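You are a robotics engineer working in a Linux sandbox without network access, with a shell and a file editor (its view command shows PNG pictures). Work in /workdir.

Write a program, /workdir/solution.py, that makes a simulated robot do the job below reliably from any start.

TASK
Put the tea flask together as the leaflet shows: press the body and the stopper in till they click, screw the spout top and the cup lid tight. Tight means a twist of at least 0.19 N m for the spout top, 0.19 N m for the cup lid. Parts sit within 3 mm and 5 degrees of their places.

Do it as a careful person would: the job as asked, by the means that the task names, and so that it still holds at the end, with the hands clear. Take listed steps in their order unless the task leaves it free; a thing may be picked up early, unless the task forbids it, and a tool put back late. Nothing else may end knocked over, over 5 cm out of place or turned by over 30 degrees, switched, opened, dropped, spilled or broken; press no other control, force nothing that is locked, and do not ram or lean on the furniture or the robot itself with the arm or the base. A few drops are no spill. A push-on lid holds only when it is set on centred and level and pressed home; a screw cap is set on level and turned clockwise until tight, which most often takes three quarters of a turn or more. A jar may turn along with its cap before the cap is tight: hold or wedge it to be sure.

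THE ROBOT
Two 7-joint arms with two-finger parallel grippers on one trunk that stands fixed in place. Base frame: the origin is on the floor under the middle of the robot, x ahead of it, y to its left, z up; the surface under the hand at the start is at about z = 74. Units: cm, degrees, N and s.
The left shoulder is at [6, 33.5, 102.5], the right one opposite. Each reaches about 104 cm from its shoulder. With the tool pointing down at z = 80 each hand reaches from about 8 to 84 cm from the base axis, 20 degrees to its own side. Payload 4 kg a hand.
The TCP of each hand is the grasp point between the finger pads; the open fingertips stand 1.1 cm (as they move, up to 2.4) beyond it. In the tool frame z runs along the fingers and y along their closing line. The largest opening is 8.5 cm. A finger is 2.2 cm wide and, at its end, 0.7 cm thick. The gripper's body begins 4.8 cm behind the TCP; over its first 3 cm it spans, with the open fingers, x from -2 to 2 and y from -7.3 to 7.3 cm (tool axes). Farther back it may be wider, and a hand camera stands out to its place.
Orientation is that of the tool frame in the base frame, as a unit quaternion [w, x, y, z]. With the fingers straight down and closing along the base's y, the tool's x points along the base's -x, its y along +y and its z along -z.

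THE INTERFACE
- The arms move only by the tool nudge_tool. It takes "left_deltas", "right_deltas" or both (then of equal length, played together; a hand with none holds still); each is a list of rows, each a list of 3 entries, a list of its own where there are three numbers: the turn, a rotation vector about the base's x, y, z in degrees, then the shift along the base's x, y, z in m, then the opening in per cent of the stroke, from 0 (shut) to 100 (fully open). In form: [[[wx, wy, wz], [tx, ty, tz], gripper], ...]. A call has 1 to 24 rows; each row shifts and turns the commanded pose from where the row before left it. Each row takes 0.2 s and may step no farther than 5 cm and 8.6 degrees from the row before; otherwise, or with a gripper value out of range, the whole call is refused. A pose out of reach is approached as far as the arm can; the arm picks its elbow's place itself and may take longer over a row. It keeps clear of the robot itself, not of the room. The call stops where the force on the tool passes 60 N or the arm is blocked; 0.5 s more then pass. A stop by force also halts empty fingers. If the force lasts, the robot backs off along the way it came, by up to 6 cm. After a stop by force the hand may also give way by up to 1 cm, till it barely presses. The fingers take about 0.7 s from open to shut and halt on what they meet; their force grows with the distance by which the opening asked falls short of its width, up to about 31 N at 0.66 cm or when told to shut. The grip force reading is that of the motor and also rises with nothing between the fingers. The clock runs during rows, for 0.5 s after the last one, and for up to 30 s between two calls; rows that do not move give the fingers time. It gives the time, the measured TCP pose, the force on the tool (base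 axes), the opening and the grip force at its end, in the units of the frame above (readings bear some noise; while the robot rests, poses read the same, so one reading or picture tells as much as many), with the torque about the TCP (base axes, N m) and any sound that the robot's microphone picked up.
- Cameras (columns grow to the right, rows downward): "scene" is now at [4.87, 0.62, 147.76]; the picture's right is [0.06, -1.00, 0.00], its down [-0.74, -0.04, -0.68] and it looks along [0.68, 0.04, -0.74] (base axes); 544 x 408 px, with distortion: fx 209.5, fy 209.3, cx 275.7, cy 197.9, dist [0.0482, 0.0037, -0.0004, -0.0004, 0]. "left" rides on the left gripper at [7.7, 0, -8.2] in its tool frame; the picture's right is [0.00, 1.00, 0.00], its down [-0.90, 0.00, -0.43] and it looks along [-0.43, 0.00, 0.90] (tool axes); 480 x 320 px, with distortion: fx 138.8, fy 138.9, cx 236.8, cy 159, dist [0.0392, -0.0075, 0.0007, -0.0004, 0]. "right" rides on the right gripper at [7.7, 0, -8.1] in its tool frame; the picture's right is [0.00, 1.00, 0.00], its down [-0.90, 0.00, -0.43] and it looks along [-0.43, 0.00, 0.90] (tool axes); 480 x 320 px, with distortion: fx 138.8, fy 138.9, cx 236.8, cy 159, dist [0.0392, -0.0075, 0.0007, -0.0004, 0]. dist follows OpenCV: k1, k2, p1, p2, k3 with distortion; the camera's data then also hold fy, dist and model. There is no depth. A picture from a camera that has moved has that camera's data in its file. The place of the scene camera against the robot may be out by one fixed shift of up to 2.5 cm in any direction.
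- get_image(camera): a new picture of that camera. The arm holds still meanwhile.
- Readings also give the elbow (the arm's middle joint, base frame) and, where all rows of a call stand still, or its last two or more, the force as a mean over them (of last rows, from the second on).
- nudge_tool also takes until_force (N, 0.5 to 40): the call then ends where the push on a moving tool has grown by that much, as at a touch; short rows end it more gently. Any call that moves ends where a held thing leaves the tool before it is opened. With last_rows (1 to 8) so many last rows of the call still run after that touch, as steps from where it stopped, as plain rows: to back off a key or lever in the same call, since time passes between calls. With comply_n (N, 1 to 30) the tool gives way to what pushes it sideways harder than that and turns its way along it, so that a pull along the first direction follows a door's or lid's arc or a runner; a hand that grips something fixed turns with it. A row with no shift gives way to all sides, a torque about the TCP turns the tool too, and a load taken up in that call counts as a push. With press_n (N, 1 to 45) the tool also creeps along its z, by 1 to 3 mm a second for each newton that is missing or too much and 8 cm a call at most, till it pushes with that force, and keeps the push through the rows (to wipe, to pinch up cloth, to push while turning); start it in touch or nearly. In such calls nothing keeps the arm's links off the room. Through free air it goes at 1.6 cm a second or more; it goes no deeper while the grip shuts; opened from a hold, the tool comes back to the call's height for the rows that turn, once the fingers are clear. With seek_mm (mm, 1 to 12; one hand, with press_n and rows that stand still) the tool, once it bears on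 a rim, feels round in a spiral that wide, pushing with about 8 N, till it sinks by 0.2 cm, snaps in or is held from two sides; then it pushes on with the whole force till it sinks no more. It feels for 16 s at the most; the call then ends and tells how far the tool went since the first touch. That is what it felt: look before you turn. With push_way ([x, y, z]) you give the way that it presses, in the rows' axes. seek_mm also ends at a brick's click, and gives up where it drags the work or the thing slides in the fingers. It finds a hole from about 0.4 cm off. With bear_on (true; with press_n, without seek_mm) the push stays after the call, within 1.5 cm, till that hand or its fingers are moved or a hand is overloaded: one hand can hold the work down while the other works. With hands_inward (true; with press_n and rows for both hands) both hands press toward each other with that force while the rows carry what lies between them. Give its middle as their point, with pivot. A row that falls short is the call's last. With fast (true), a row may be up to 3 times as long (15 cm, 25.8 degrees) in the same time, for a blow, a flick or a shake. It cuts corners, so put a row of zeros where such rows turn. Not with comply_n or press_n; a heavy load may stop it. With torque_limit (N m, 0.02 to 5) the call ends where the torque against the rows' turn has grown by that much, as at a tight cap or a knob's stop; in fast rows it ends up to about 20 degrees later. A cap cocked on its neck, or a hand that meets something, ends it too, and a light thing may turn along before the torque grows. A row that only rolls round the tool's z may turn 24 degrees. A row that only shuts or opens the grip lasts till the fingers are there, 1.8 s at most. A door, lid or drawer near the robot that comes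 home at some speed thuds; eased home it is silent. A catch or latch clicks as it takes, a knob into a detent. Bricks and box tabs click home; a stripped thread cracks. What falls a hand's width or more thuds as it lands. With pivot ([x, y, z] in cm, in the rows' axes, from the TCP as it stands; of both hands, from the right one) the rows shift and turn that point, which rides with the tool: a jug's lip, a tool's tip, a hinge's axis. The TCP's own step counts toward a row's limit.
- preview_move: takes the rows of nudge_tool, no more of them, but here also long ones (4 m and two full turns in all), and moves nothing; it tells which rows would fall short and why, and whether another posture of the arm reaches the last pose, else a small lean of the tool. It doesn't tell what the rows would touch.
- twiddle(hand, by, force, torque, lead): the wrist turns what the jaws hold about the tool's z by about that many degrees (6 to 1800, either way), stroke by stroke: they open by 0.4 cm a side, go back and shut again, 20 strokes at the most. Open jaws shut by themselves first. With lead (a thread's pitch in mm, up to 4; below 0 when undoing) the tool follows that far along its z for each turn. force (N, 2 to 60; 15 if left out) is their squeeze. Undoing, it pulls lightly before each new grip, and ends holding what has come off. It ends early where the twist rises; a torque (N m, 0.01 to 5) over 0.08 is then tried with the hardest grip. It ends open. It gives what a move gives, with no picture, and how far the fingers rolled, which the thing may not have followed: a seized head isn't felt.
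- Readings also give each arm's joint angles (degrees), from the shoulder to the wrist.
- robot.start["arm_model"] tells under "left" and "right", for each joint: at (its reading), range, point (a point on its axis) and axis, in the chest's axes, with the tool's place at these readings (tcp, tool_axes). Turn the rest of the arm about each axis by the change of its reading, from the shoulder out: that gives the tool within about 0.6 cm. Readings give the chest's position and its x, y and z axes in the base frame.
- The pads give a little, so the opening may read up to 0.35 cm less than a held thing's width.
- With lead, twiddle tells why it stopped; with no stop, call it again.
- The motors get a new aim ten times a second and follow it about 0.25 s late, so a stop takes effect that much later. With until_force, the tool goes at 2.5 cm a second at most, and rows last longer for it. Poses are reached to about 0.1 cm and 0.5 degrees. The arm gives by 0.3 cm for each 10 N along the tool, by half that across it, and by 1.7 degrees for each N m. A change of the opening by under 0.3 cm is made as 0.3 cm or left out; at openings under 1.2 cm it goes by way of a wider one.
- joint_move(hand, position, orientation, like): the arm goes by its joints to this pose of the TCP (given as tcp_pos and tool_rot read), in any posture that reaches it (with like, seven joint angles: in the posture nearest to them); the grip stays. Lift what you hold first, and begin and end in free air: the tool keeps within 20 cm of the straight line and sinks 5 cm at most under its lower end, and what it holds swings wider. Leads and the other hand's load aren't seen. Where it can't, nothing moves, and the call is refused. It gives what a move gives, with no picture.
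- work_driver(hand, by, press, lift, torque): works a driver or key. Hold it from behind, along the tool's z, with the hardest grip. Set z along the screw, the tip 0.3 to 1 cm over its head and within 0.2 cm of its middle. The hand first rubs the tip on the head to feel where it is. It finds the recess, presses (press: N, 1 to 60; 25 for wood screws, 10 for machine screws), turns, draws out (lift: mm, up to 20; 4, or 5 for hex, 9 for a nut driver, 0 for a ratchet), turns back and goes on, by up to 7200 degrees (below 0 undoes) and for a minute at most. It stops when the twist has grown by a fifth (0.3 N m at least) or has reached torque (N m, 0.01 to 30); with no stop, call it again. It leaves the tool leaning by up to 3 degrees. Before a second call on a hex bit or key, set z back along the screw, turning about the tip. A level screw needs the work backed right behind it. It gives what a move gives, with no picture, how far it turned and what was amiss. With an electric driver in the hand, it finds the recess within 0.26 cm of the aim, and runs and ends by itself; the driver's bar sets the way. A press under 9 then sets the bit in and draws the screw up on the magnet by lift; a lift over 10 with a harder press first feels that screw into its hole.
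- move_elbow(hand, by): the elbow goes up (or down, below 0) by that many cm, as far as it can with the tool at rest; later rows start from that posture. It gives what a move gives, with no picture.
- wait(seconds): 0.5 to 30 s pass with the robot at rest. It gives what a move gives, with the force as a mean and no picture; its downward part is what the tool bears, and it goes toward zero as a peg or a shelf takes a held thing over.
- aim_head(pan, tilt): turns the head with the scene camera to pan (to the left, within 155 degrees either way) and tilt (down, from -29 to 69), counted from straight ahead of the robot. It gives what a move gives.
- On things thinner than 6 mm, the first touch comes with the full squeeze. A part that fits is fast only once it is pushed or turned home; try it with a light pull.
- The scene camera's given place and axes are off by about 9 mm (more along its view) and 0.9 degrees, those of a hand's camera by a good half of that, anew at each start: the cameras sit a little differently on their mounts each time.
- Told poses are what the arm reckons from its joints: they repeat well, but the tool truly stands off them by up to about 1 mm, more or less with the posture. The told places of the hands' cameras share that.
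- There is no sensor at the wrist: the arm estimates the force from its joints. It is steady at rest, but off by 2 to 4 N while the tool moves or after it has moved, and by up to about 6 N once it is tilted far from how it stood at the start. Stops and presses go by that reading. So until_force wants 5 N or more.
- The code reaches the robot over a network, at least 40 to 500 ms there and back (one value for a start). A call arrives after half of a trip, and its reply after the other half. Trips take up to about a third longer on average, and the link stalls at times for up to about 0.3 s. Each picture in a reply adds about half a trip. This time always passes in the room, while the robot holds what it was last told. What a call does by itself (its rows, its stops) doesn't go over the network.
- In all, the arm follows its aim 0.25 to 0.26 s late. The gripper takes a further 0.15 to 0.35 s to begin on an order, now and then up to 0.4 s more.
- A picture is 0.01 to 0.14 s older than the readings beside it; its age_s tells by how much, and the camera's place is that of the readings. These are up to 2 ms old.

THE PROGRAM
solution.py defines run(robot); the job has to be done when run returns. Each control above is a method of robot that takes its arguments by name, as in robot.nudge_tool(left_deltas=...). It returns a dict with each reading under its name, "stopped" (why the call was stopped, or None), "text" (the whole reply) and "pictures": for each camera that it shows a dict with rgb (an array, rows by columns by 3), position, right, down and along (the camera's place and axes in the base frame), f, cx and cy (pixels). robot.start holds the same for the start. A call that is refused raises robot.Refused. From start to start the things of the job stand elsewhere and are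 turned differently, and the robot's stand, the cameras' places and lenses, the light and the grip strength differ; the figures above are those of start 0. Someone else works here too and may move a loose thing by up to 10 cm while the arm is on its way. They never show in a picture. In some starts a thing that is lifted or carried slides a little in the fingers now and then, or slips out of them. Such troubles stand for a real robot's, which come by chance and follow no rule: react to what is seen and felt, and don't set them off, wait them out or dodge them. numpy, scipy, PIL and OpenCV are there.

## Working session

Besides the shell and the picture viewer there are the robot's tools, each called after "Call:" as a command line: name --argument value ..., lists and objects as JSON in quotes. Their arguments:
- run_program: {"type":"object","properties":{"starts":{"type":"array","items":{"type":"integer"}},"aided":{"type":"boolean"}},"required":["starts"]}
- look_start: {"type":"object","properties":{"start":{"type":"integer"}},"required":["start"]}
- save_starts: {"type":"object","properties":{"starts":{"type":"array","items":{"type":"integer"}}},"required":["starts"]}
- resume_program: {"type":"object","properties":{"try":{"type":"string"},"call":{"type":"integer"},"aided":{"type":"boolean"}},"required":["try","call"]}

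Start 0 reads:
t: 0.0
left_tcp_pos: [51.85, 16.19, 97.97]
left_tool_rot: [0.0, 0.0, 1.0, 0.0]
left_force: [0.0, 0.0, 0.0]
left_ft_torque: [0.0, 0.0, 0.0]
left_grip_width: 8.52
left_finger_force: 0.0
left_joint angles: [-4.9, 33.6, -42.1, 81.8, 22.8, 73.2, 141.0]
left_elbow: [28.8, 35.71, 137.81]
right_tcp_pos: [56.15, -27.86, 97.88]
right_tool_rot: [-0.001, -0.001, 1.0, -0.001]
right_force: [0.0, 0.0, 0.0]
right_ft_torque: [0.0, 0.0, 0.0]
right_grip_width: 8.52
right_finger_force: 0.1
right_joint angles: [-26.8, 44.4, -65.0, 78.1, 40.0, 81.9, 143.3]
right_elbow: [31.51, -46.92, 132.91]
chest position: [0.0, 0.02, 102.48]
chest axes: [[1.0, 0.0004, 0.0], [-0.0004, 1.0, 0.0], [0.0, 0.0, 1.0]]
head pan, tilt: [3.4, 47.4]
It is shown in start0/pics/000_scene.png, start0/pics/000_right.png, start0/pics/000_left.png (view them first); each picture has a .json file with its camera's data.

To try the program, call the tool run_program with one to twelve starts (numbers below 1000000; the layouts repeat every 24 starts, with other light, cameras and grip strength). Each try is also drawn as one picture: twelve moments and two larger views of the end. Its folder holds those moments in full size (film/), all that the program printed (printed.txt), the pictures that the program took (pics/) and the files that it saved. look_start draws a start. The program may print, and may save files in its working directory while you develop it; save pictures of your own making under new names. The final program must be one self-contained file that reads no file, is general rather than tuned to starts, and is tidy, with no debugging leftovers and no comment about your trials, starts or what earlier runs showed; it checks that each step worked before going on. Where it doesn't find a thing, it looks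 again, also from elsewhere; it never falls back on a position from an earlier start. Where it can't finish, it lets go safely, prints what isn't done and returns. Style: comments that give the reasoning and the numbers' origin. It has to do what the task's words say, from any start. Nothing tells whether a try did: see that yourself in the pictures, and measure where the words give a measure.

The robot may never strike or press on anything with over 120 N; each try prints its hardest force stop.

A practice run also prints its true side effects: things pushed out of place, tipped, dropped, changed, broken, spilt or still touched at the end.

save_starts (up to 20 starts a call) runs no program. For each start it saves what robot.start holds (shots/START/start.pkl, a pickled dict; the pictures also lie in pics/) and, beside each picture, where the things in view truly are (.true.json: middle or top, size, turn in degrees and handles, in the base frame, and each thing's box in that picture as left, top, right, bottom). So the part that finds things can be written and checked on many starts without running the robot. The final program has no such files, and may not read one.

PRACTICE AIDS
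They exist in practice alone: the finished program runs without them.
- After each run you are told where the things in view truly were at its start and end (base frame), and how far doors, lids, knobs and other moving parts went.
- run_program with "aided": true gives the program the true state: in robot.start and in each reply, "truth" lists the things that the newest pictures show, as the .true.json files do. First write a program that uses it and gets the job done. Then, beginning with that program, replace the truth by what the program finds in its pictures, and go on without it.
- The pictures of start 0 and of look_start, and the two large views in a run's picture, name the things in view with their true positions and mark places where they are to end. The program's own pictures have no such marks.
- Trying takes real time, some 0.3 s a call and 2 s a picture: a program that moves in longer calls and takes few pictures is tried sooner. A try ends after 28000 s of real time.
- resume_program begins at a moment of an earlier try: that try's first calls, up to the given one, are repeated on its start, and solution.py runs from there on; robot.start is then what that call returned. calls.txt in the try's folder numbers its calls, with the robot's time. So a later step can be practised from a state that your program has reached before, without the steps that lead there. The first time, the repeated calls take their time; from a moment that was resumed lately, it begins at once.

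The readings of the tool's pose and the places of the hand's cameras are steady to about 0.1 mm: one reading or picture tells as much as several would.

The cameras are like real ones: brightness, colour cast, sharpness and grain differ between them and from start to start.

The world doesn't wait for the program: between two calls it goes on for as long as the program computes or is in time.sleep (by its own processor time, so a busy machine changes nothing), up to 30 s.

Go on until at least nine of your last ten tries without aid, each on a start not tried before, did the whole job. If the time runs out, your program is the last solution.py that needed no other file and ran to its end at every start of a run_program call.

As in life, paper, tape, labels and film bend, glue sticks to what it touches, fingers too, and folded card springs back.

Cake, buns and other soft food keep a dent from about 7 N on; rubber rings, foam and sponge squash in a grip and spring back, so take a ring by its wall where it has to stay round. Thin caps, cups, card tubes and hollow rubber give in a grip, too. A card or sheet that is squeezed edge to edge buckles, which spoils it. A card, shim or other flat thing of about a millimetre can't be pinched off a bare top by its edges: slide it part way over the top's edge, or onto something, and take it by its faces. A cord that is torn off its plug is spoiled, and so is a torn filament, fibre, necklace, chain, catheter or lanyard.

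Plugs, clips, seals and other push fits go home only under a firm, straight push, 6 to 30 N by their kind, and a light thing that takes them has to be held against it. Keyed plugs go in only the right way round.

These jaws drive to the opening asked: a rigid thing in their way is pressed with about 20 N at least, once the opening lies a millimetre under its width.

```bash
cd /workdir; ls -laR . | head -50; for f in start0/pics/*.json; do echo $f; cat $f; echo; done; nproc; free -g; python3 -c "import cv2, numpy, scipy; print(cv2.__version__, numpy.__version__, scipy.__version__)"; pip list 2>/dev/null
```

```text
.:
total 16
drwxr-xr-x  4 agent agent 4096 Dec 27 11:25 .
drwxr-xr-x 22 root  root  4096 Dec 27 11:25 ..
drwxr-xr-x  2 agent agent 4096 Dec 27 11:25 pics
drwxr-xr-x  3 agent agent 4096 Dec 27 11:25 start0

./pics:
total 8
drwxr-xr-x 2 agent agent 4096 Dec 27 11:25 .
drwxr-xr-x 4 agent agent 4096 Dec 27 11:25 ..

./start0:
total 12
drwxr-xr-x 3 agent agent 4096 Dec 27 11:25 .
drwxr-xr-x 4 agent agent 4096 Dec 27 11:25 ..
drwxr-xr-x 2 agent agent 4096 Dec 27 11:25 pics

./start0/pics:
total 752
drwxr-xr-x 2 agent agent   4096 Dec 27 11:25 .
drwxr-xr-x 3 agent agent   4096 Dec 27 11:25 ..
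-rw-r--r-- 1 agent agent    273 Jan  1  1970 000_left.json
-rw-r--r-- 1 agent agent 227646 Jan  1  1970 000_left.png
-rw-r--r-- 1 agent agent    274 Jan  1  1970 000_right.json
-rw-r--r-- 1 agent agent 178584 Jan  1  1970 000_right.png
-rw-r--r-- 1 agent agent    273 Jan  1  1970 000_scene.json
-rw-r--r-- 1 agent agent 336868 Jan  1  1970 000_scene.png
start0/pics/000_left.json
{"position": [44.14, 16.16, 106.1], "right": [-0.0005, 1.0, -0.0011], "down": [0.9029, 0.0009, 0.4297], "along": [0.4297, -0.0007, -0.9029], "f": 138.8, "cx": 236.8, "cy": 159.0, "fy": 138.9, "dist": [0.0392, -0.0075, 0.0007, -0.0004, 0], "model": "radial", "age_s": 0.032}
start0/pics/000_right.json
{"position": [48.44, -27.89, 106.07], "right": [-0.0024, 1.0, -0.003], "down": [0.9034, 0.0034, 0.4289], "along": [0.4289, -0.0017, -0.9034], "f": 138.8, "cx": 236.8, "cy": 159.0, "fy": 138.9, "dist": [0.0392, -0.0075, 0.0007, -0.0004, 0], "model": "radial", "age_s": 0.043}
start0/pics/000_scene.json
{"position": [4.87, 0.62, 147.76], "right": [0.0599, -0.9982, 0.0], "down": [-0.7352, -0.0441, -0.6764], "along": [0.6752, 0.0405, -0.7365], "f": 209.5, "cx": 275.7, "cy": 197.9, "fy": 209.3, "dist": [0.0482, 0.0037, -0.0004, -0.0004, 0], "model": "radial", "age_s": 0.014}
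2
               total        used        free      shared  buff/cache   available
Mem:               3           0           3           0           0           3
Swap:              0           0           0
4.12.0 2.3.5 1.16.1
```

View /workdir/start0/pics/000_scene.png

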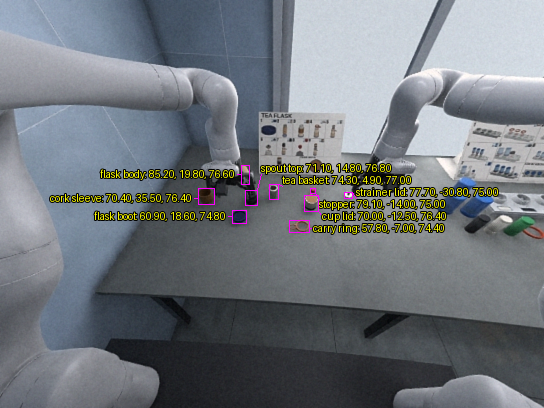

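View /workdir/start0/pics/000_right.png

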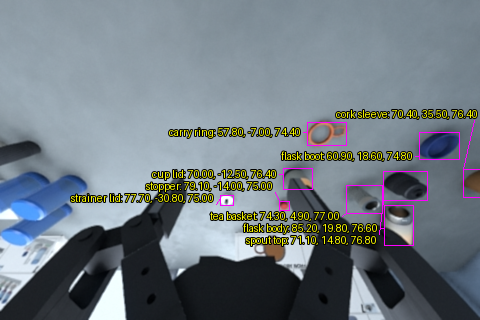

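View /workdir/start0/pics/000_left.png

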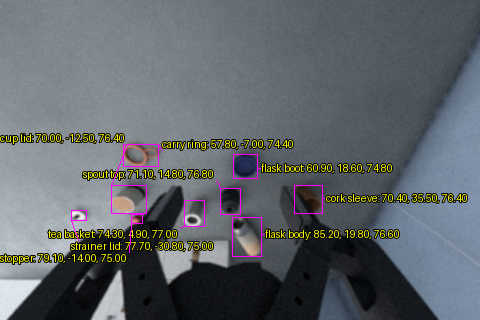

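Call:
save_starts --starts '[0,1,2,3,4,5,6,7,8,9,10,11]'

```text
shots/0: start.pkl, pics/000_scene.true.json, pics/000_right.true.json, pics/000_left.true.json
shots/1: start.pkl, pics/000_scene.true.json, pics/000_right.true.json, pics/000_left.true.json
shots/2: start.pkl, pics/000_scene.true.json, pics/000_right.true.json, pics/000_left.true.json
shots/3: start.pkl, pics/000_scene.true.json, pics/000_right.true.json, pics/000_left.true.json
shots/4: start.pkl, pics/000_scene.true.json, pics/000_right.true.json, pics/000_left.true.json
shots/5: start.pkl, pics/000_scene.true.json, pics/000_right.true.json, pics/000_left.true.json
shots/6: start.pkl, pics/000_scene.true.json, pics/000_right.true.json, pics/000_left.true.json
shots/7: start.pkl, pics/000_scene.true.json, pics/000_right.true.json, pics/000_left.true.json
shots/8: start.pkl, pics/000_scene.true.json, pics/000_right.true.json, pics/000_left.true.json
shots/9: start.pkl, pics/000_scene.true.json, pics/000_right.true.json, pics/000_left.true.json
shots/10: start.pkl, pics/000_scene.true.json, pics/000_right.true.json, pics/000_left.true.json
shots/11: start.pkl, pics/000_scene.true.json, pics/000_right.true.json, pics/000_left.true.json
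```

Call:
look_start --start 1

```text
t: 0.0
left_tcp_pos: [37.43, 2.75, 104.84]
left_tool_rot: [-0.001, 0.001, 1.0, 0.0]
left_force: [0.0, 0.0, 0.0]
left_ft_torque: [0.0, 0.0, 0.0]
left_grip_width: 8.52
left_finger_force: 0.0
left_joint angles: [39.4, 18.2, -6.0, 84.2, 1.9, 77.8, 134.6]
left_elbow: [16.39, 25.1, 142.5]
right_tcp_pos: [45.19, -43.47, 106.82]
right_tool_rot: [0.0, 0.0, 1.0, -0.001]
right_force: [0.0, 0.0, 0.0]
right_ft_torque: [0.0, 0.0, 0.0]
right_grip_width: 8.52
right_finger_force: 0.1
right_joint angles: [25.4, 17.3, 55.3, 88.5, -14.3, 81.6, -149.3]
right_elbow: [18.09, -28.1, 142.49]
chest position: [-0.0, 0.0, 102.49]
chest axes: [[1.0, 0.0, 0.0], [0.0, 1.0, 0.0], [0.0, 0.0, 1.0]]
head pan, tilt: [-11.3, 53.2]
pictures: runs/002_start1/pics/000_scene.png, runs/002_start1/pics/000_right.png, runs/002_start1/pics/000_left.png
```

```bash
cd /workdir; ls -R shots/0; cat shots/0/pics/000_scene.true.json; python3 -c "
import pickle
d=pickle.load(open('shots/0/start.pkl','rb'))
for k,v in d.items():
    if k=='pictures':
        for c,p in v.items(): print(c,{a:(b if a!='rgb' else b.shape) for a,b in p.items()})
    else: print(k,repr(v))
"
```

```text
shots/0:
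pics
start.pkl

shots/0/pics:
000_left.json
000_left.png
000_left.true.json
000_right.json
000_right.png
000_right.true.json
000_scene.json
000_scene.png
000_scene.true.json
{"time_s": 0.0, "things": [{"name": "flask boot", "centre": [60.9, 18.6, 74.8], "size": [6.2, 6.2, 1.6], "yaw": 133.0, "tilt": 0, "foot_top_z": [74.0, 75.6], "box": [232, 210, 246, 223]}, {"name": "cork sleeve", "centre": [70.4, 35.5, 76.4], "size": [5.9, 5.9, 4.8], "yaw": -98.0, "tilt": 0, "foot_top_z": [74.0, 78.8], "box": [198, 188, 214, 204]}, {"name": "carry ring", "centre": [57.8, -7.0, 74.4], "size": [8.5, 5.4, 0.8], "yaw": 99.0, "tilt": 0, "foot_top_z": [74.0, 74.8], "box": [289, 220, 309, 232]}, {"name": "tea basket", "centre": [74.3, 4.9, 77.0], "size": [4.2, 4.2, 6.1], "yaw": 33.0, "tilt": 0, "foot_top_z": [74.0, 80.1], "box": [269, 184, 278, 199]}, {"name": "strainer lid", "centre": [77.7, -30.8, 75.0], "size": [3.6, 3.6, 2.1], "yaw": -120.0, "tilt": 0, "foot_top_z": [74.0, 76.1], "box": [344, 192, 352, 198]}, {"name": "flask body", "centre": [85.2, 19.8, 76.6], "size": [5.2, 5.2, 12.4], "yaw": -137.0, "tilt": 90, "foot_top_z": [74.0, 79.2], "box": [241, 165, 249, 184]}, {"name": "spout top", "centre": [71.1, 14.8, 76.8], "size": [5.5, 5.5, 5.6], "yaw": -123.0, "tilt": 0, "foot_top_z": [74.0, 79.6], "box": [245, 190, 257, 205]}, {"name": "stopper", "centre": [79.1, -14.0, 75.0], "size": [2.4, 2.4, 2.0], "yaw": 16.0, "tilt": 0, "foot_top_z": [74.0, 76.0], "box": [310, 188, 315, 193]}, {"name": "cup lid", "centre": [70.0, -12.5, 76.4], "size": [5.5, 5.5, 4.8], "yaw": 89.0, "tilt": 0, "foot_top_z": [74.0, 78.8], "box": [304, 195, 318, 211]}]}stopped None
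text 't: 0.0\nleft_tcp_pos: [51.85, 16.19, 97.97]\nleft_tool_rot: [0.0, 0.0, 1.0, 0.0]\nleft_force: [0.0, 0.0, 0.0]\nleft_ft_torque: [0.0, 0.0, 0.0]\nleft_grip_width: 8.52\nleft_finger_force: 0.0\nleft_joint angles: [-4.9, 33.6, -42.1, 81.8, 22.8, 73.2, 141.0]\nleft_elbow: [28.8, 35.71, 137.81]\nright_tcp_pos: [56.15, -27.86, 97.88]\nright_tool_rot: [-0.001, -0.001, 1.0, -0.001]\nright_force: [0.0, 0.0, 0.0]\nright_ft_torque: [0.0, 0.0, 0.0]\nright_grip_width: 8.52\nright_finger_force: 0.1\nright_joint angles: [-26.8, 44.4, -65.0, 78.1, 40.0, 81.9, 143.3]\nright_elbow: [31.51, -46.92, 132.91]\nchest position: [0.0, 0.02, 102.48]\nchest axes: [[1.0, 0.0004, 0.0], [-0.0004, 1.0, 0.0], [0.0, 0.0, 1.0]]\nhead pan, tilt: [3.4, 47.4]'
t 0.0
left_tcp_pos [51.85, 16.19, 97.97]
left_tool_rot [0.0, 0.0, 1.0, 0.0]
left_force [0.0, 0.0, 0.0]
left_ft_torque [0.0, 0.0, 0.0]
left_grip_width 8.52
left_finger_force 0.0
left_joint angles [-4.9, 33.6, -42.1, 81.8, 22.8, 73.2, 141.0]
left_elbow [28.8, 35.71, 137.81]
right_tcp_pos [56.15, -27.86, 97.88]
right_tool_rot [-0.001, -0.001, 1.0, -0.001]
right_force [0.0, 0.0, 0.0]
right_ft_torque [0.0, 0.0, 0.0]
right_grip_width 8.52
right_finger_force 0.1
right_joint angles [-26.8, 44.4, -65.0, 78.1, 40.0, 81.9, 143.3]
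right_elbow [31.51, -46.92, 132.91]
chest position [0.0, 0.02, 102.48]
chest axes [[1.0, 0.0004, 0.0], [-0.0004, 1.0, 0.0], [0.0, 0.0, 1.0]]
head pan, tilt [3.4, 47.4]
scene {'position': array([  4.87,   0.62, 147.76]), 'right': array([ 0.0599, -0.9982,  0.    ]), 'down': array([-0.7352, -0.0441, -0.6764]), 'along': array([ 0.6752,  0.0405, -0.7365]), 'f': 209.5, 'cx': 275.7, 'cy': 197.9, 'fy': 209.3, 'dist': array([ 0.0482,  0.0037, -0.0004, -0.0004,  0.    ]), 'model': 'radial', 'age_s': 0.014, 'rgb': (408, 544, 3)}
right {'position': array([ 48.44, -27.89, 106.07]), 'right': array([-0.0024,  1.    , -0.003 ]), 'down': array([0.9034, 0.0034, 0.4289]), 'along': array([ 0.4289, -0.0017, -0.9034]), 'f': 138.8, 'cx': 236.8, 'cy': 159.0, 'fy': 138.9, 'dist': array([ 0.0392, -0.0075,  0.0007, -0.0004,  0.    ]), 'model': 'radial', 'age_s': 0.043, 'rgb': (320, 480, 3)}
left {'position': array([ 44.14,  16.16, 106.1 ]), 'right': array([-5.0e-04,  1.0e+00, -1.1e-03]), 'down': array([9.029e-01, 9.000e-04, 4.297e-01]), 'along': array([ 4.297e-01, -7.000e-04, -9.029e-01]), 'f': 138.8, 'cx': 236.8, 'cy': 159.0, 'fy': 138.9, 'dist': array([ 0.0392, -0.0075,  0.0007, -0.0004,  0.    ]), 'model': 'radial', 'age_s': 0.032, 'rgb': (320, 480, 3)}
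arm_model {'left': {'at': [-4.88, 33.62, -42.06, 81.83, 22.79, 73.21, 141.05], 'range': [[-175.0, 175.0], [-126.0, 126.0], [-175.0, 175.0], [2.0, 145.0], [-175.0, 175.0], [-117.0, 117.0], [-175.0, 175.0]], 'point': [[6.0, 33.0, -12.84], [5.95, 33.54, 0.0], [17.51, 35.16, 17.52], [28.8, 35.65, 35.27], [44.0, 22.6, 29.5], [51.88, 16.21, 26.44], [51.87, 16.2, 9.69]], 'axis': [[0.0, 0.0, -1.0], [-0.0851, 0.9964, 0.0], [0.5517, 0.0471, 0.8327], [0.4927, 0.7872, -0.371], [0.7446, -0.602, -0.2886], [0.6287, 0.7777, -0.0001], [0.0001, -0.0002, -1.0]], 'slides': [False, False, False, False, False, False, False], 'tcp': [51.87, 16.19, -4.51], 'tool_axes': [[-1.0, 0.0, -0.0001], [0.0, 1.0, -0.0002], [0.0001, -0.0002, -1.0]]}, 'right': {'at': [-26.84, 44.44, -65.01, 78.1, 39.95, 81.93, 143.29], 'range': [[-175.0, 175.0], [-126.0, 126.0], [-175.0, 175.0], [2.0, 145.0], [-175.0, 175.0], [-117.0, 117.0], [-175.0, 175.0]], 'point': [[6.0, -33.0, -12.84], [5.76, -33.48, 0.0], [18.61, -40.7, 15.02], [31.51, -46.92, 30.44], [47.79, -34.14, 27.88], [56.17, -27.84, 26.37], [56.15, -27.86, 9.63]], 'axis': [[0.0, 0.0, 1.0], [0.4514, 0.8923, 0.0], [-0.6248, 0.3161, -0.7139], [-0.3866, 0.6691, 0.6347], [-0.7925, -0.593, 0.1423], [-0.5992, 0.8006, -0.0012], [0.0009, 0.0022, 1.0]], 'slides': [False, False, False, False, False, False, False], 'tcp': [56.13, -27.9, -4.58], 'tool_axes': [[-1.0, -0.0018, 0.0009], [-0.0018, 1.0, -0.0022], [-0.0009, -0.0022, -1.0]]}}
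```

```bash
cd /workdir; mkdir -p tmp; python3 -c "
import cv2
im=cv2.imread('shots/0/pics/000_scene.png')
c=im[100:250,180:380]
cv2.imwrite('tmp/a.png',cv2.resize(c,None,fx=6,fy=6,interpolation=cv2.INTER_CUBIC))
"
```

```text
(no output)
```

View /workdir/tmp/a.png

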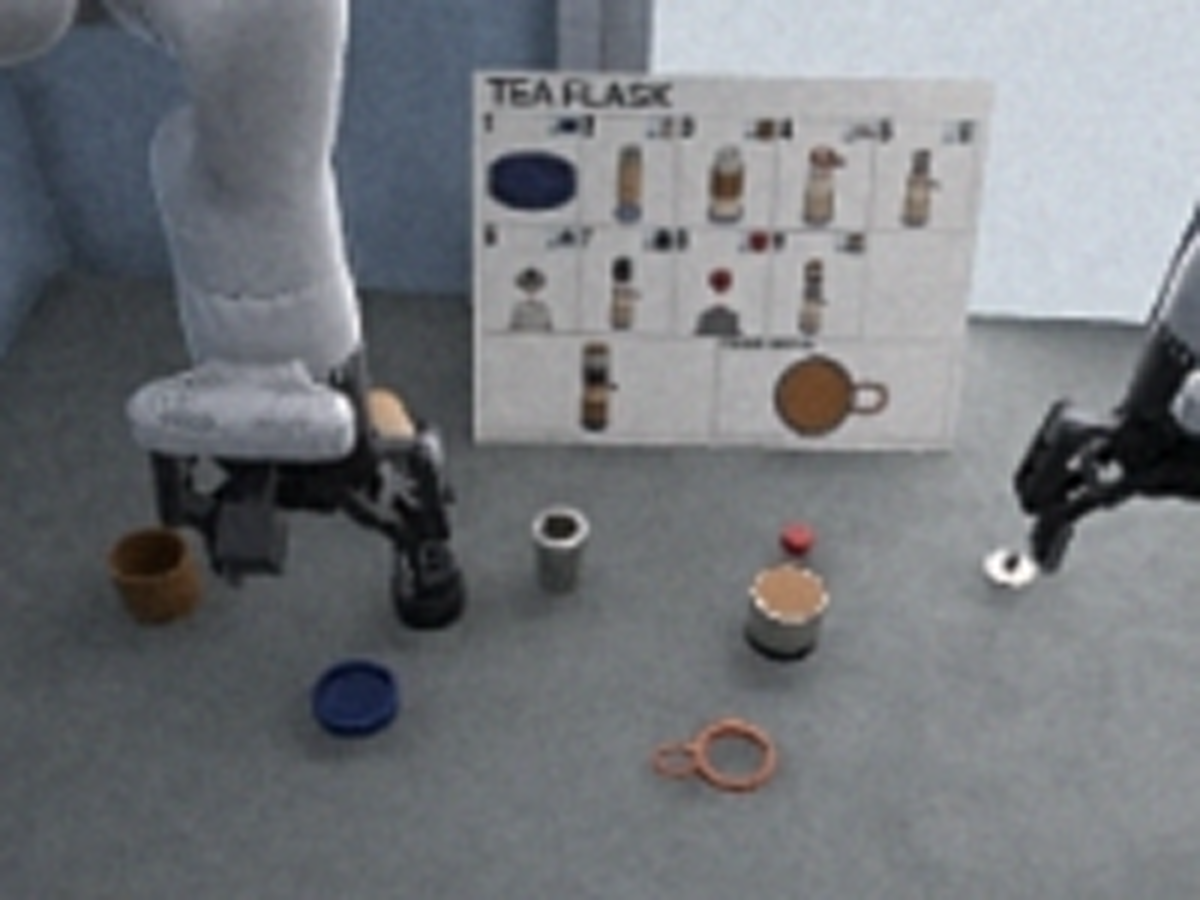

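Call:
save_starts --starts '[12,13,14,15,16,17,18,19,20,21,22,23]'

```text
shots/12: start.pkl, pics/000_scene.true.json, pics/000_right.true.json, pics/000_left.true.json
shots/13: start.pkl, pics/000_scene.true.json, pics/000_right.true.json, pics/000_left.true.json
shots/14: start.pkl, pics/000_scene.true.json, pics/000_right.true.json, pics/000_left.true.json
shots/15: start.pkl, pics/000_scene.true.json, pics/000_right.true.json, pics/000_left.true.json
shots/16: start.pkl, pics/000_scene.true.json, pics/000_right.true.json, pics/000_left.true.json
shots/17: start.pkl, pics/000_scene.true.json, pics/000_right.true.json, pics/000_left.true.json
shots/18: start.pkl, pics/000_scene.true.json, pics/000_right.true.json, pics/000_left.true.json
shots/19: start.pkl, pics/000_scene.true.json, pics/000_right.true.json, pics/000_left.true.json
shots/20: start.pkl, pics/000_scene.true.json, pics/000_right.true.json, pics/000_left.true.json
shots/21: start.pkl, pics/000_scene.true.json, pics/000_right.true.json, pics/000_left.true.json
shots/22: start.pkl, pics/000_scene.true.json, pics/000_right.true.json, pics/000_left.true.json
shots/23: start.pkl, pics/000_scene.true.json, pics/000_right.true.json, pics/000_left.true.json
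```

```bash
cd /workdir; python3 -c "
import cv2, numpy as np
ims=[cv2.imread(f'shots/{i}/pics/000_scene.png') for i in range(12)]
rows=[np.hstack(ims[i*3:i*3+3]) for i in range(4)]
cv2.imwrite('tmp/a.png',np.vstack(rows))
"
```

```text
(no output)
```

View /workdir/tmp/a.png

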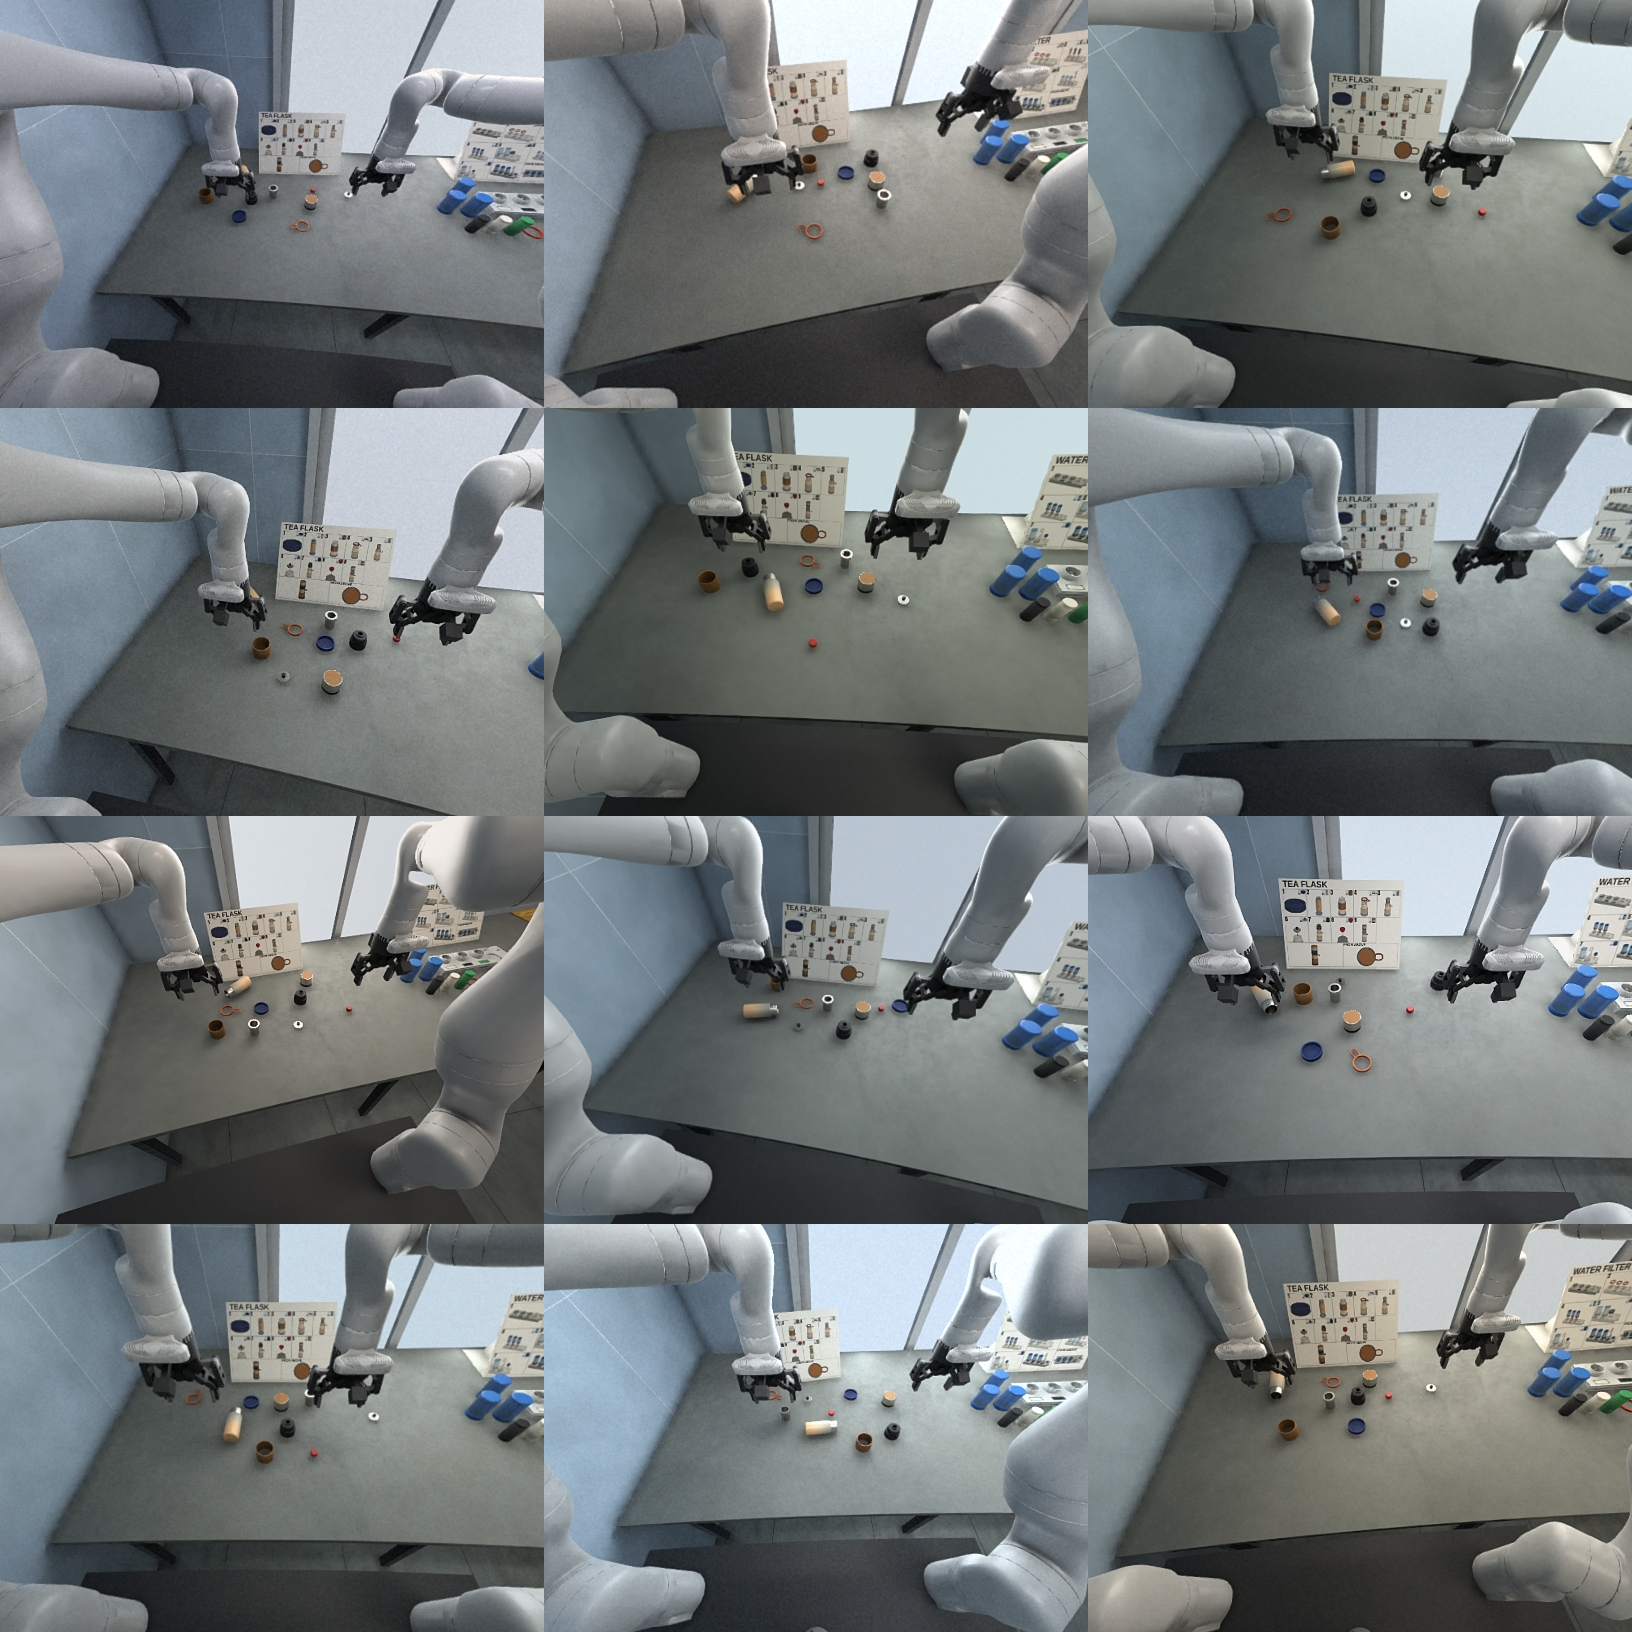

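```bash
cd /workdir; cat > tmp/tab.py <<'E'
import json, pickle, numpy as np
allp={}
for s in range(24):
    T={}
    for c in ['scene','left','right']:
        for t in json.load(open(f'shots/{s}/pics/000_{c}.true.json'))['things']: T[t['name']]=t
    d=pickle.load(open(f'shots/{s}/start.pkl','rb'))
    print(s, 'L',d['left_tcp_pos'],'R',d['right_tcp_pos'], 'f',d['pictures']['scene']['f'],d['pictures']['left']['f'],d['pictures']['right']['f'],d['head pan, tilt'],d['chest position'])
    print('   ',' '.join(f"{n.split()[-1] if n!='cup lid' else 'cup'}({t['centre'][0]:.0f},{t['centre'][1]:.0f}"+(f",y{t['yaw']:.0f}" if n in('flask body','carry ring') else '')+')' for n,t in T.items()))
    for n,t in T.items(): allp.setdefault(n,[]).append(t['centre']+t['size']+[t['tilt']]+t['foot_top_z'])
np.set_printoptions(linewidth=200,suppress=True)
for n,v in allp.items():
    v=np.array(v); print(n,len(v),v.min(0),v.max(0))
E
python3 tmp/tab.py
```

```text
0 L [51.85, 16.19, 97.97] R [56.15, -27.86, 97.88] f 209.5 138.8 138.8 [3.4, 47.4] [0.0, 0.02, 102.48]
    boot(61,19) sleeve(70,36) ring(58,-7,y99) basket(74,5) lid(78,-31) body(85,20,y-137) top(71,15) stopper(79,-14) cup(70,-12)
1 L [37.43, 2.75, 104.84] R [45.19, -43.47, 106.82] f 252.6 138.8 138.8 [-11.3, 53.2] [-0.0, 0.0, 102.49]
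    boot(65,-23) sleeve(71,-10) ring(43,-6,y65) basket(48,-32) lid(62,-5) body(64,14,y-61) top(69,-34) stopper(62,-13) cup(57,-32)
2 L [51.13, 18.3, 101.99] R [43.65, -14.51, 105.05] f 262.6 138.8 138.8 [6.3, 51.1] [0.0, -0.01, 102.49]
    boot(73,2) sleeve(47,15) ring(51,34,y109) basket(77,-20) lid(65,-8) body(72,17,y110) top(57,4) stopper(60,-34) cup(64,-20)
3 L [50.32, 20.47, 99.28] R [50.29, -20.64, 104.17] f 279.5 138.8 138.8 [11.9, 42.7] [-0.01, 0.0, 102.47]
    boot(69,-2) sleeve(62,18) ring(74,10,y78) basket(78,-3) lid(53,9) body(87,30,y28) top(72,-13) stopper(76,-26) cup(53,-5)
4 L [49.8, 21.81, 101.79] R [44.04, -13.14, 106.99] f 272.5 138.8 138.8 [1.2, 54.7] [-0.01, 0.02, 102.46]
    boot(60,6) sleeve(59,40) ring(72,7,y-123) basket(71,-5) lid(56,-24) body(56,19,y14) top(67,28) stopper(39,5) cup(62,-12) leaflet(91,17)
5 L [53.53, 9.06, 97.68] R [46.87, -27.46, 105.1] f 231.3 138.8 138.8 [-0.7, 52.1] [0.01, 0.01, 102.48]
    boot(61,-5) sleeve(51,-3) ring(74,19,y55) basket(70,-11) lid(55,-15) body(60,15,y14) top(52,-23) stopper(66,3) cup(65,-25) leaflet(92,-8)
6 L [53.64, 8.67, 101.71] R [47.37, -41.16, 102.66] f 228.2 138.8 138.8 [-12.0, 49.5] [0.0, -0.01, 102.49]
    boot(68,-11) sleeve(60,8) ring(70,2,y-106) basket(57,-6) lid(56,-23) body(82,-2,y121) top(70,-28) stopper(60,-46) cup(80,-34)
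7 L [48.55, 24.41, 101.49] R [42.87, -16.8, 105.78] f 232.3 138.8 138.8 [9.7, 50.1] [0.01, -0.0, 102.48]
    boot(73,-19) sleeve(75,32) ring(67,19,y112) basket(66,9) lid(56,18) body(59,34,y-83) top(56,2) stopper(70,-12) cup(66,-4)
8 L [49.61, 22.12, 99.66] R [47.97, -25.42, 101.49] f 284.9 138.8 138.8 [-1.5, 50.6] [0.02, 0.01, 102.49]
    boot(51,13) sleeve(73,18) ring(49,-1,y32) basket(72,7) lid(81,6) body(71,30,y-139) top(79,-30) stopper(67,-18) cup(61,1)
9 L [42.26, 18.11, 108.48] R [44.0, -13.33, 104.98] f 250.2 138.8 138.8 [0.6, 51.2] [-0.0, 0.0, 102.48]
    boot(73,11) sleeve(49,4) ring(76,33,y-14) basket(72,-12) lid(65,-35) body(60,16,y-2) top(59,-3) stopper(49,-12) cup(71,-1)
10 L [44.95, 9.58, 104.75] R [51.67, -35.5, 101.01] f 215.2 138.8 138.8 [-1.7, 52.4] [0.0, -0.01, 102.49]
    boot(75,-17) sleeve(48,-19) ring(76,18,y-111) basket(62,11) lid(73,2) body(55,-3,y-89) top(53,-31) stopper(64,-8) cup(70,-33)
11 L [50.94, 18.86, 98.5] R [52.13, -31.67, 100.54] f 243.5 138.8 138.8 [-3.9, 55.3] [-0.0, -0.0, 102.47]
    boot(52,-3) sleeve(51,20) ring(74,6,y67) basket(61,6) lid(67,-33) body(72,26,y-165) top(64,-4) stopper(64,-16) cup(72,-10)
12 L [49.24, 23.08, 101.83] R [48.34, -24.9, 103.73] f 252.0 138.8 138.8 [-3.2, 47.6] [0.01, 0.0, 102.49]
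    boot(70,8) sleeve(80,16) ring(61,-2,y-6) basket(48,-16) lid(69,17) body(92,37,y12) top(76,-14) stopper(57,11) cup(66,-10)
13 L [49.1, 23.21, 103.58] R [51.62, -16.96, 102.99] f 277.8 138.8 138.8 [2.8, 53.4] [-0.02, -0.0, 102.48]
    boot(60,-11) sleeve(56,2) ring(47,16,y-161) basket(42,2) lid(72,8) body(71,29,y-9) top(65,19) stopper(62,-36) cup(71,-23) leaflet(90,-4)
14 L [43.36, 15.35, 107.69] R [47.72, -25.89, 105.66] f 211.3 138.8 138.8 [-1.1, 53.3] [-0.0, -0.01, 102.49]
    boot(70,-8) sleeve(58,4) ring(61,28,y-128) basket(43,-20) lid(60,-18) body(45,-1,y-98) top(58,-6) stopper(53,-20) cup(62,-27)
15 L [52.93, 12.3, 100.85] R [53.13, -33.35, 100.87] f 220.0 138.8 138.8 [-14.3, 46.4] [0.01, -0.01, 102.47]
    boot(75,-25) sleeve(81,13) ring(51,28,y169) basket(57,-2) lid(66,-19) body(68,16,y-154) top(77,-3) stopper(66,3) cup(50,-24)
16 L [53.7, 8.35, 99.45] R [55.45, -36.7, 100.5] f 255.0 138.8 138.8 [-2.3, 51.3] [0.02, 0.01, 102.49]
    boot(65,-6) sleeve(71,4) ring(47,-3,y-150) basket(64,11) lid(59,-21) body(82,5,y60) top(70,-28) stopper(83,-34) cup(78,-17)
17 L [37.57, 1.91, 100.81] R [50.89, -36.71, 98.22] f 283.5 138.8 138.8 [3.1, 53.0] [-0.01, 0.0, 102.48]
    boot(66,-20) sleeve(72,3) ring(54,7,y-106) basket(59,-10) lid(47,-23) body(54,30,y18) top(70,-11) stopper(75,-21) cup(74,-33)
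18 L [49.71, 22.03, 101.37] R [48.41, -24.7, 102.05] f 244.4 138.8 138.8 [-3.9, 51.8] [0.01, -0.01, 102.5]
    boot(72,-1) sleeve(59,17) ring(71,16,y-91) basket(63,-2) lid(46,16) body(70,29,y-75) top(52,-13) stopper(70,-32) cup(63,-17)
19 L [52.43, 34.43, 99.67] R [51.22, -18.26, 104.39] f 219.2 138.8 138.8 [-4.2, 52.7] [0.01, 0.03, 102.48]
    boot(53,17) sleeve(66,2) ring(54,7,y175) basket(56,-6) lid(47,-13) body(70,19,y55) top(84,22) stopper(63,-18) cup(65,-10)
20 L [48.55, 24.37, 102.61] R [48.54, -24.48, 102.86] f 217.3 138.8 138.8 [6.2, 53.4] [0.0, 0.0, 102.49]
    boot(60,-9) sleeve(69,14) ring(56,24,y-5) basket(52,-22) lid(41,3) body(70,31,y-85) top(56,-0) stopper(60,-28) cup(74,-9)
21 L [51.9, 15.97, 98.94] R [55.01, -37.42, 101.68] f 226.5 138.8 138.8 [3.5, 57.8] [-0.0, -0.02, 102.49]
    boot(62,-17) sleeve(50,-2) ring(57,26,y104) basket(70,-18) lid(62,-29) body(64,5,y156) top(34,-20) stopper(50,-20) cup(62,-7) leaflet(90,6)
22 L [45.35, 7.61, 105.97] R [48.75, -45.65, 98.56] f 236.4 138.8 138.8 [-10.4, 52.5] [-0.01, -0.0, 102.49]
    boot(55,1) sleeve(47,-15) ring(74,-15,y-10) basket(56,-25) lid(56,-13) body(68,14,y106) top(65,-27) stopper(64,-42) cup(51,-49)
23 L [44.8, 10.52, 108.22] R [45.47, -29.77, 106.93] f 208.5 138.8 138.8 [8.4, 47.1] [0.0, -0.01, 102.48]
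    boot(52,3) sleeve(71,-3) ring(63,10,y-177) basket(59,-6) lid(78,-15) body(78,16,y180) top(68,-23) stopper(52,-10) cup(54,-23)
flask boot 24 [ 51.3 -24.8  74.8   6.2   6.2   1.6   0.   74.   75.6] [74.8 18.6 74.8  6.2  6.2  1.6  0.  74.  75.6]
cork sleeve 24 [ 46.8 -19.   76.4   5.9   5.9   4.8   0.   74.   78.8] [81.1 40.4 76.4  5.9  5.9  4.8  0.  74.  78.8]
carry ring 24 [ 43.3 -15.1  74.4   8.5   5.4   0.8   0.   74.   74.8] [75.9 33.6 74.4  8.5  5.4  0.8  0.  74.  74.8]
tea basket 24 [ 42.5 -31.5  77.    4.2   4.2   6.1   0.   74.   80.1] [78.  11.4 77.   4.2  4.2  6.1  0.  74.  80.1]
strainer lid 24 [ 40.9 -35.1  75.    3.6   3.6   2.1   0.   74.   76.1] [80.7 18.4 75.   3.6  3.6  2.1  0.  74.  76.1]
flask body 24 [44.7 -3.1 76.6  5.2  5.2 12.4 90.  74.  79.2] [92.  36.7 76.6  5.2  5.2 12.4 90.  74.  79.2]
spout top 24 [ 34.3 -34.3  76.8   5.5   5.5   5.6   0.   74.   79.6] [84.  28.4 76.8  5.5  5.5  5.6  0.  74.  79.6]
stopper 24 [ 38.6 -46.5  75.    2.4   2.4   2.    0.   74.   76. ] [83.2 11.2 75.   2.4  2.4  2.   0.  74.  76. ]
cup lid 24 [ 50.4 -49.1  76.4   5.5   5.5   4.8   0.   74.   78.8] [80.2  1.3 76.4  5.5  5.5  4.8  0.  74.  78.8]
leaflet 4 [ 89.5  -8.1  87.3  42.   19.3  26.5   0.   74.  100.5] [ 92.1  16.7  87.3  42.   19.3  26.5   0.   74.  100.5]
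```

```bash
cd /workdir; cat shots/5/pics/000_scene.true.json | python3 -c "
import json,sys
print([t for t in json.load(sys.stdin)['things'] if t['name']=='leaflet'])"; grep -l leaflet shots/*/pics/*.true.json; grep -o '{"name": "leaflet[^}]*}' shots/5/pics/*.true.json
cat > solution.py <<'E'
import numpy as np, time
from scipy.spatial.transform import Rotation as Ro

def q2R(q): return Ro.from_quat([q[1],q[2],q[3],q[0]]).as_matrix()
def frame(z,x):
    z=np.array(z,float); z/=np.linalg.norm(z); x=np.array(x,float); x-=z*(x@z); x/=np.linalg.norm(x)
    return np.column_stack([x,np.cross(z,x),z])
def run(robot):
    st={'r':robot.start}
    def go(hand,p,R,g=100):
        r=st['r']; p0=np.array(r[hand+'_tcp_pos']); R0=q2R(r[hand+'_tool_rot'])
        w=Ro.from_matrix(R@R0.T).as_rotvec(degrees=True); d=np.array(p)-p0
        n=int(max(1,np.ceil(np.linalg.norm(w)/8),np.ceil(np.linalg.norm(d)/4)))
        rows=[[list(w/n),list(d/n/100),g]]*n
        for i in range(0,n,24):
            t=time.time()
            st['r']=robot.nudge_tool(**{hand+'_deltas':rows[i:i+24]})
            print('real',time.time()-t,list(st['r']['pictures']) if 'pictures' in st['r'] else None)
        print(st['r']['text'])
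    print(robot.start.get('truth'))
    print([a for a in dir(robot) if not a.startswith('_')])
    go('left',[45,35,105],frame([0,0,-1],[-1,0,0]))
    go('right',[55,-15,105],frame([0,0,-1],[0,-1,0]))
    print(st['r'].keys())
    go('right',[55,-10,105],frame([0,0,-1],[1,0,0]))
    pv=robot.preview_move(right_deltas=[[[0,-80,0],[0.1,0,0],100]])
    print(pv)
    go('right',[76,-8,93],frame([1,0,-0.1],[0,0,1]))
    print(robot.get_image(camera='right')['text'])
    for y in (4,-8,-20):
        go('right',[84,y,92],frame([1,0,-0.1],[0,0,1]))
        robot.get_image(camera='right')
        go('right',[80,y,85],frame([1,0,-0.1],[0,0,1]))
        robot.get_image(camera='right')
E
```

```text
[{'name': 'leaflet', 'centre': [92.1, -8.1, 87.3], 'size': [42.0, 19.3, 26.5], 'yaw': -90.0, 'tilt': 0, 'foot_top_z': [74.0, 100.5], 'box': [248, 85, 351, 164]}]
shots/13/pics/000_left.true.json
shots/13/pics/000_right.true.json
shots/13/pics/000_scene.true.json
shots/21/pics/000_left.true.json
shots/21/pics/000_right.true.json
shots/21/pics/000_scene.true.json
shots/4/pics/000_left.true.json
shots/4/pics/000_right.true.json
shots/4/pics/000_scene.true.json
shots/5/pics/000_left.true.json
shots/5/pics/000_right.true.json
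shots/5/pics/000_scene.true.json
shots/5/pics/000_left.true.json:{"name": "leaflet", "centre": [92.1, -8.1, 87.3], "size": [42.0, 19.3, 26.5], "yaw": -90.0, "tilt": 0, "foot_top_z": [74.0, 100.5], "box": [96, 220, 252, 326]}
shots/5/pics/000_right.true.json:{"name": "leaflet", "centre": [92.1, -8.1, 87.3], "size": [42.0, 19.3, 26.5], "yaw": -90.0, "tilt": 0, "foot_top_z": [74.0, 100.5], "box": [234, 217, 387, 326]}
shots/5/pics/000_scene.true.json:{"name": "leaflet", "centre": [92.1, -8.1, 87.3], "size": [42.0, 19.3, 26.5], "yaw": -90.0, "tilt": 0, "foot_top_z": [74.0, 100.5], "box": [248, 85, 351, 164]}
```

```bash
cd /workdir; sed -i "s/\[84,y,92\]/[82,y,92]/; s/\[80,y,85\],frame(\[1,0,-0.1\]/[79,y,84],frame([1,0,-0.3]/; s/\[76,-8,93\]/[75,-8,92]/" solution.py
```

```text
(no output)
```

Call:
run_program --starts '[5]' --aided true

```text
start 5: the program ran to its end; ended at 15 s after 18 calls; force stops 0; side effects: none; picture: runs/004_start5/film.png
truly, at the start (base frame, cm): flask boot middle [60.6, -4.9, 74.8], turned 123.0 degrees; cork sleeve middle [50.7, -3.2, 76.4], turned -74.0 degrees; carry ring middle [74.5, 18.8, 74.4], turned 55.0 degrees; tea basket middle [70.0, -11.2, 77.0], turned 148.0 degrees; strainer lid middle [54.6, -14.9, 75.0], turned -1.0 degrees; flask body middle [59.6, 14.6, 76.6], turned 14.0 degrees; spout top middle [52.0, -23.3, 76.8], turned -71.0 degrees; stopper middle [65.9, 3.0, 75.0], turned 23.0 degrees; cup lid middle [64.8, -24.7, 76.4], turned 107.0 degrees; leaflet middle [92.1, -8.1, 87.3], turned -90.0 degrees
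truly, at the end (base frame, cm): flask boot middle [60.6, -4.9, 74.8], turned 123.0 degrees; cork sleeve middle [50.7, -3.2, 76.4], turned -74.0 degrees; carry ring middle [74.5, 18.8, 74.4], turned 55.0 degrees; tea basket middle [70.0, -11.2, 77.0], turned 148.0 degrees; strainer lid middle [54.6, -14.9, 75.0], turned -1.0 degrees; flask body middle [59.6, 14.6, 76.6], turned 14.0 degrees; spout top middle [52.0, -23.3, 76.8], turned -71.0 degrees; stopper middle [65.9, 3.0, 75.0], turned 23.0 degrees; cup lid middle [64.8, -24.7, 76.4], turned 107.0 degrees
]
right_force: [0.4, 1.5, -1.3]
right_ft_torque: [-0.15, 0.02, 0.15]
right_grip_width: 8.53
right_finger_force: 0.0
right_joint angles: [-14.4, 65.4, -113.2, 74.9, 72.0, 117.3, 175.4]
right_elbow: [42.48, -43.79, 120.49]
right hand out of reach, approached as far as the arm can: row 1 (row 1: joint 6, 7 at its end (1 is at the shoulder); short by 2.0 cm and 7.0 degrees)
right joints allow a turn about the tool's z of: [360.0, 0.0]
chest position: [0.01, 0.01, 102.48]
chest axes: [[1.0, 0.0, 0.0], [0.0, 1.0, 0.0], [0.0, 0.0, 1.0]]
head pan, tilt: [-0.7, 52.1]
real 0.7401981353759766 []
t: 13.7
left_tcp_pos: [45.04, 34.92, 104.95]
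left_tool_rot: [0.0, 0.001, 1.0, 0.0]
left_force: [-1.1, -0.8, 0.3]
left_ft_torque: [0.11, -0.17, -0.01]
left_grip_width: 8.53
left_finger_force: 0.1
left_joint angles: [-25.6, 14.0, -28.8, 91.7, 6.9, 76.1, 175.9]
left_elbow: [14.69, 37.81, 143.39]
right_tcp_pos: [52.56, -18.09, 104.32]
right_tool_rot: [0.011, -0.536, 0.844, -0.021]
right_force: [0.5, 1.1, -0.9]
right_ft_torque: [-0.25, 0.11, 0.11]
right_grip_width: 8.53
right_finger_force: 0.0
right_joint angles: [-14.2, 65.3, -112.8, 75.2, 72.4, 117.2, 175.2]
right_elbow: [42.5, -43.72, 120.61]
right hand out of reach, approached as far as the arm can: row 1 (row 1: joint 6, 7 at its end (1 is at the shoulder); short by 1.8 cm and 7.0 degrees)
right joints allow a turn about the tool's z of: [360.0, 0.0]
chest position: [0.01, 0.01, 102.48]
chest axes: [[1.0, 0.0, 0.0], [0.0, 1.0, 0.0], [0.0, 0.0, 1.0]]
head pan, tilt: [-0.7, 52.1]
real 0.8432872295379639 []
t: 14.9
left_tcp_pos: [45.05, 34.92, 104.95]
left_tool_rot: [0.0, 0.001, 1.0, 0.0]
left_force: [-1.0, -0.8, 0.3]
left_ft_torque: [0.12, -0.16, 0.0]
left_grip_width: 8.53
left_finger_force: 0.1
left_joint angles: [-25.6, 14.0, -28.8, 91.7, 6.9, 76.1, 175.9]
left_elbow: [14.69, 37.81, 143.39]
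right_tcp_pos: [52.55, -18.1, 104.17]
right_tool_rot: [0.011, -0.536, 0.844, -0.021]
right_force: [0.3, 1.6, -0.6]
right_ft_torque: [-0.32, 0.15, 0.06]
right_grip_width: 8.53
right_finger_force: 0.0
right_joint angles: [-14.3, 65.4, -112.8, 75.3, 72.4, 117.1, 175.2]
right_elbow: [42.49, -43.7, 120.52]
right hand out of reach, approached as far as the arm can: row 1 (row 1: joint 6, 7 at its end (1 is at the shoulder); short by 2.0 cm and 8.0 degrees)
right joints allow a turn about the tool's z of: [360.0, 0.0]
chest position: [0.01, 0.01, 102.48]
chest axes: [[1.0, 0.0, 0.0], [0.0, 1.0, 0.0], [0.0, 0.0, 1.0]]
head pan, tilt: [-0.7, 52.1]
```

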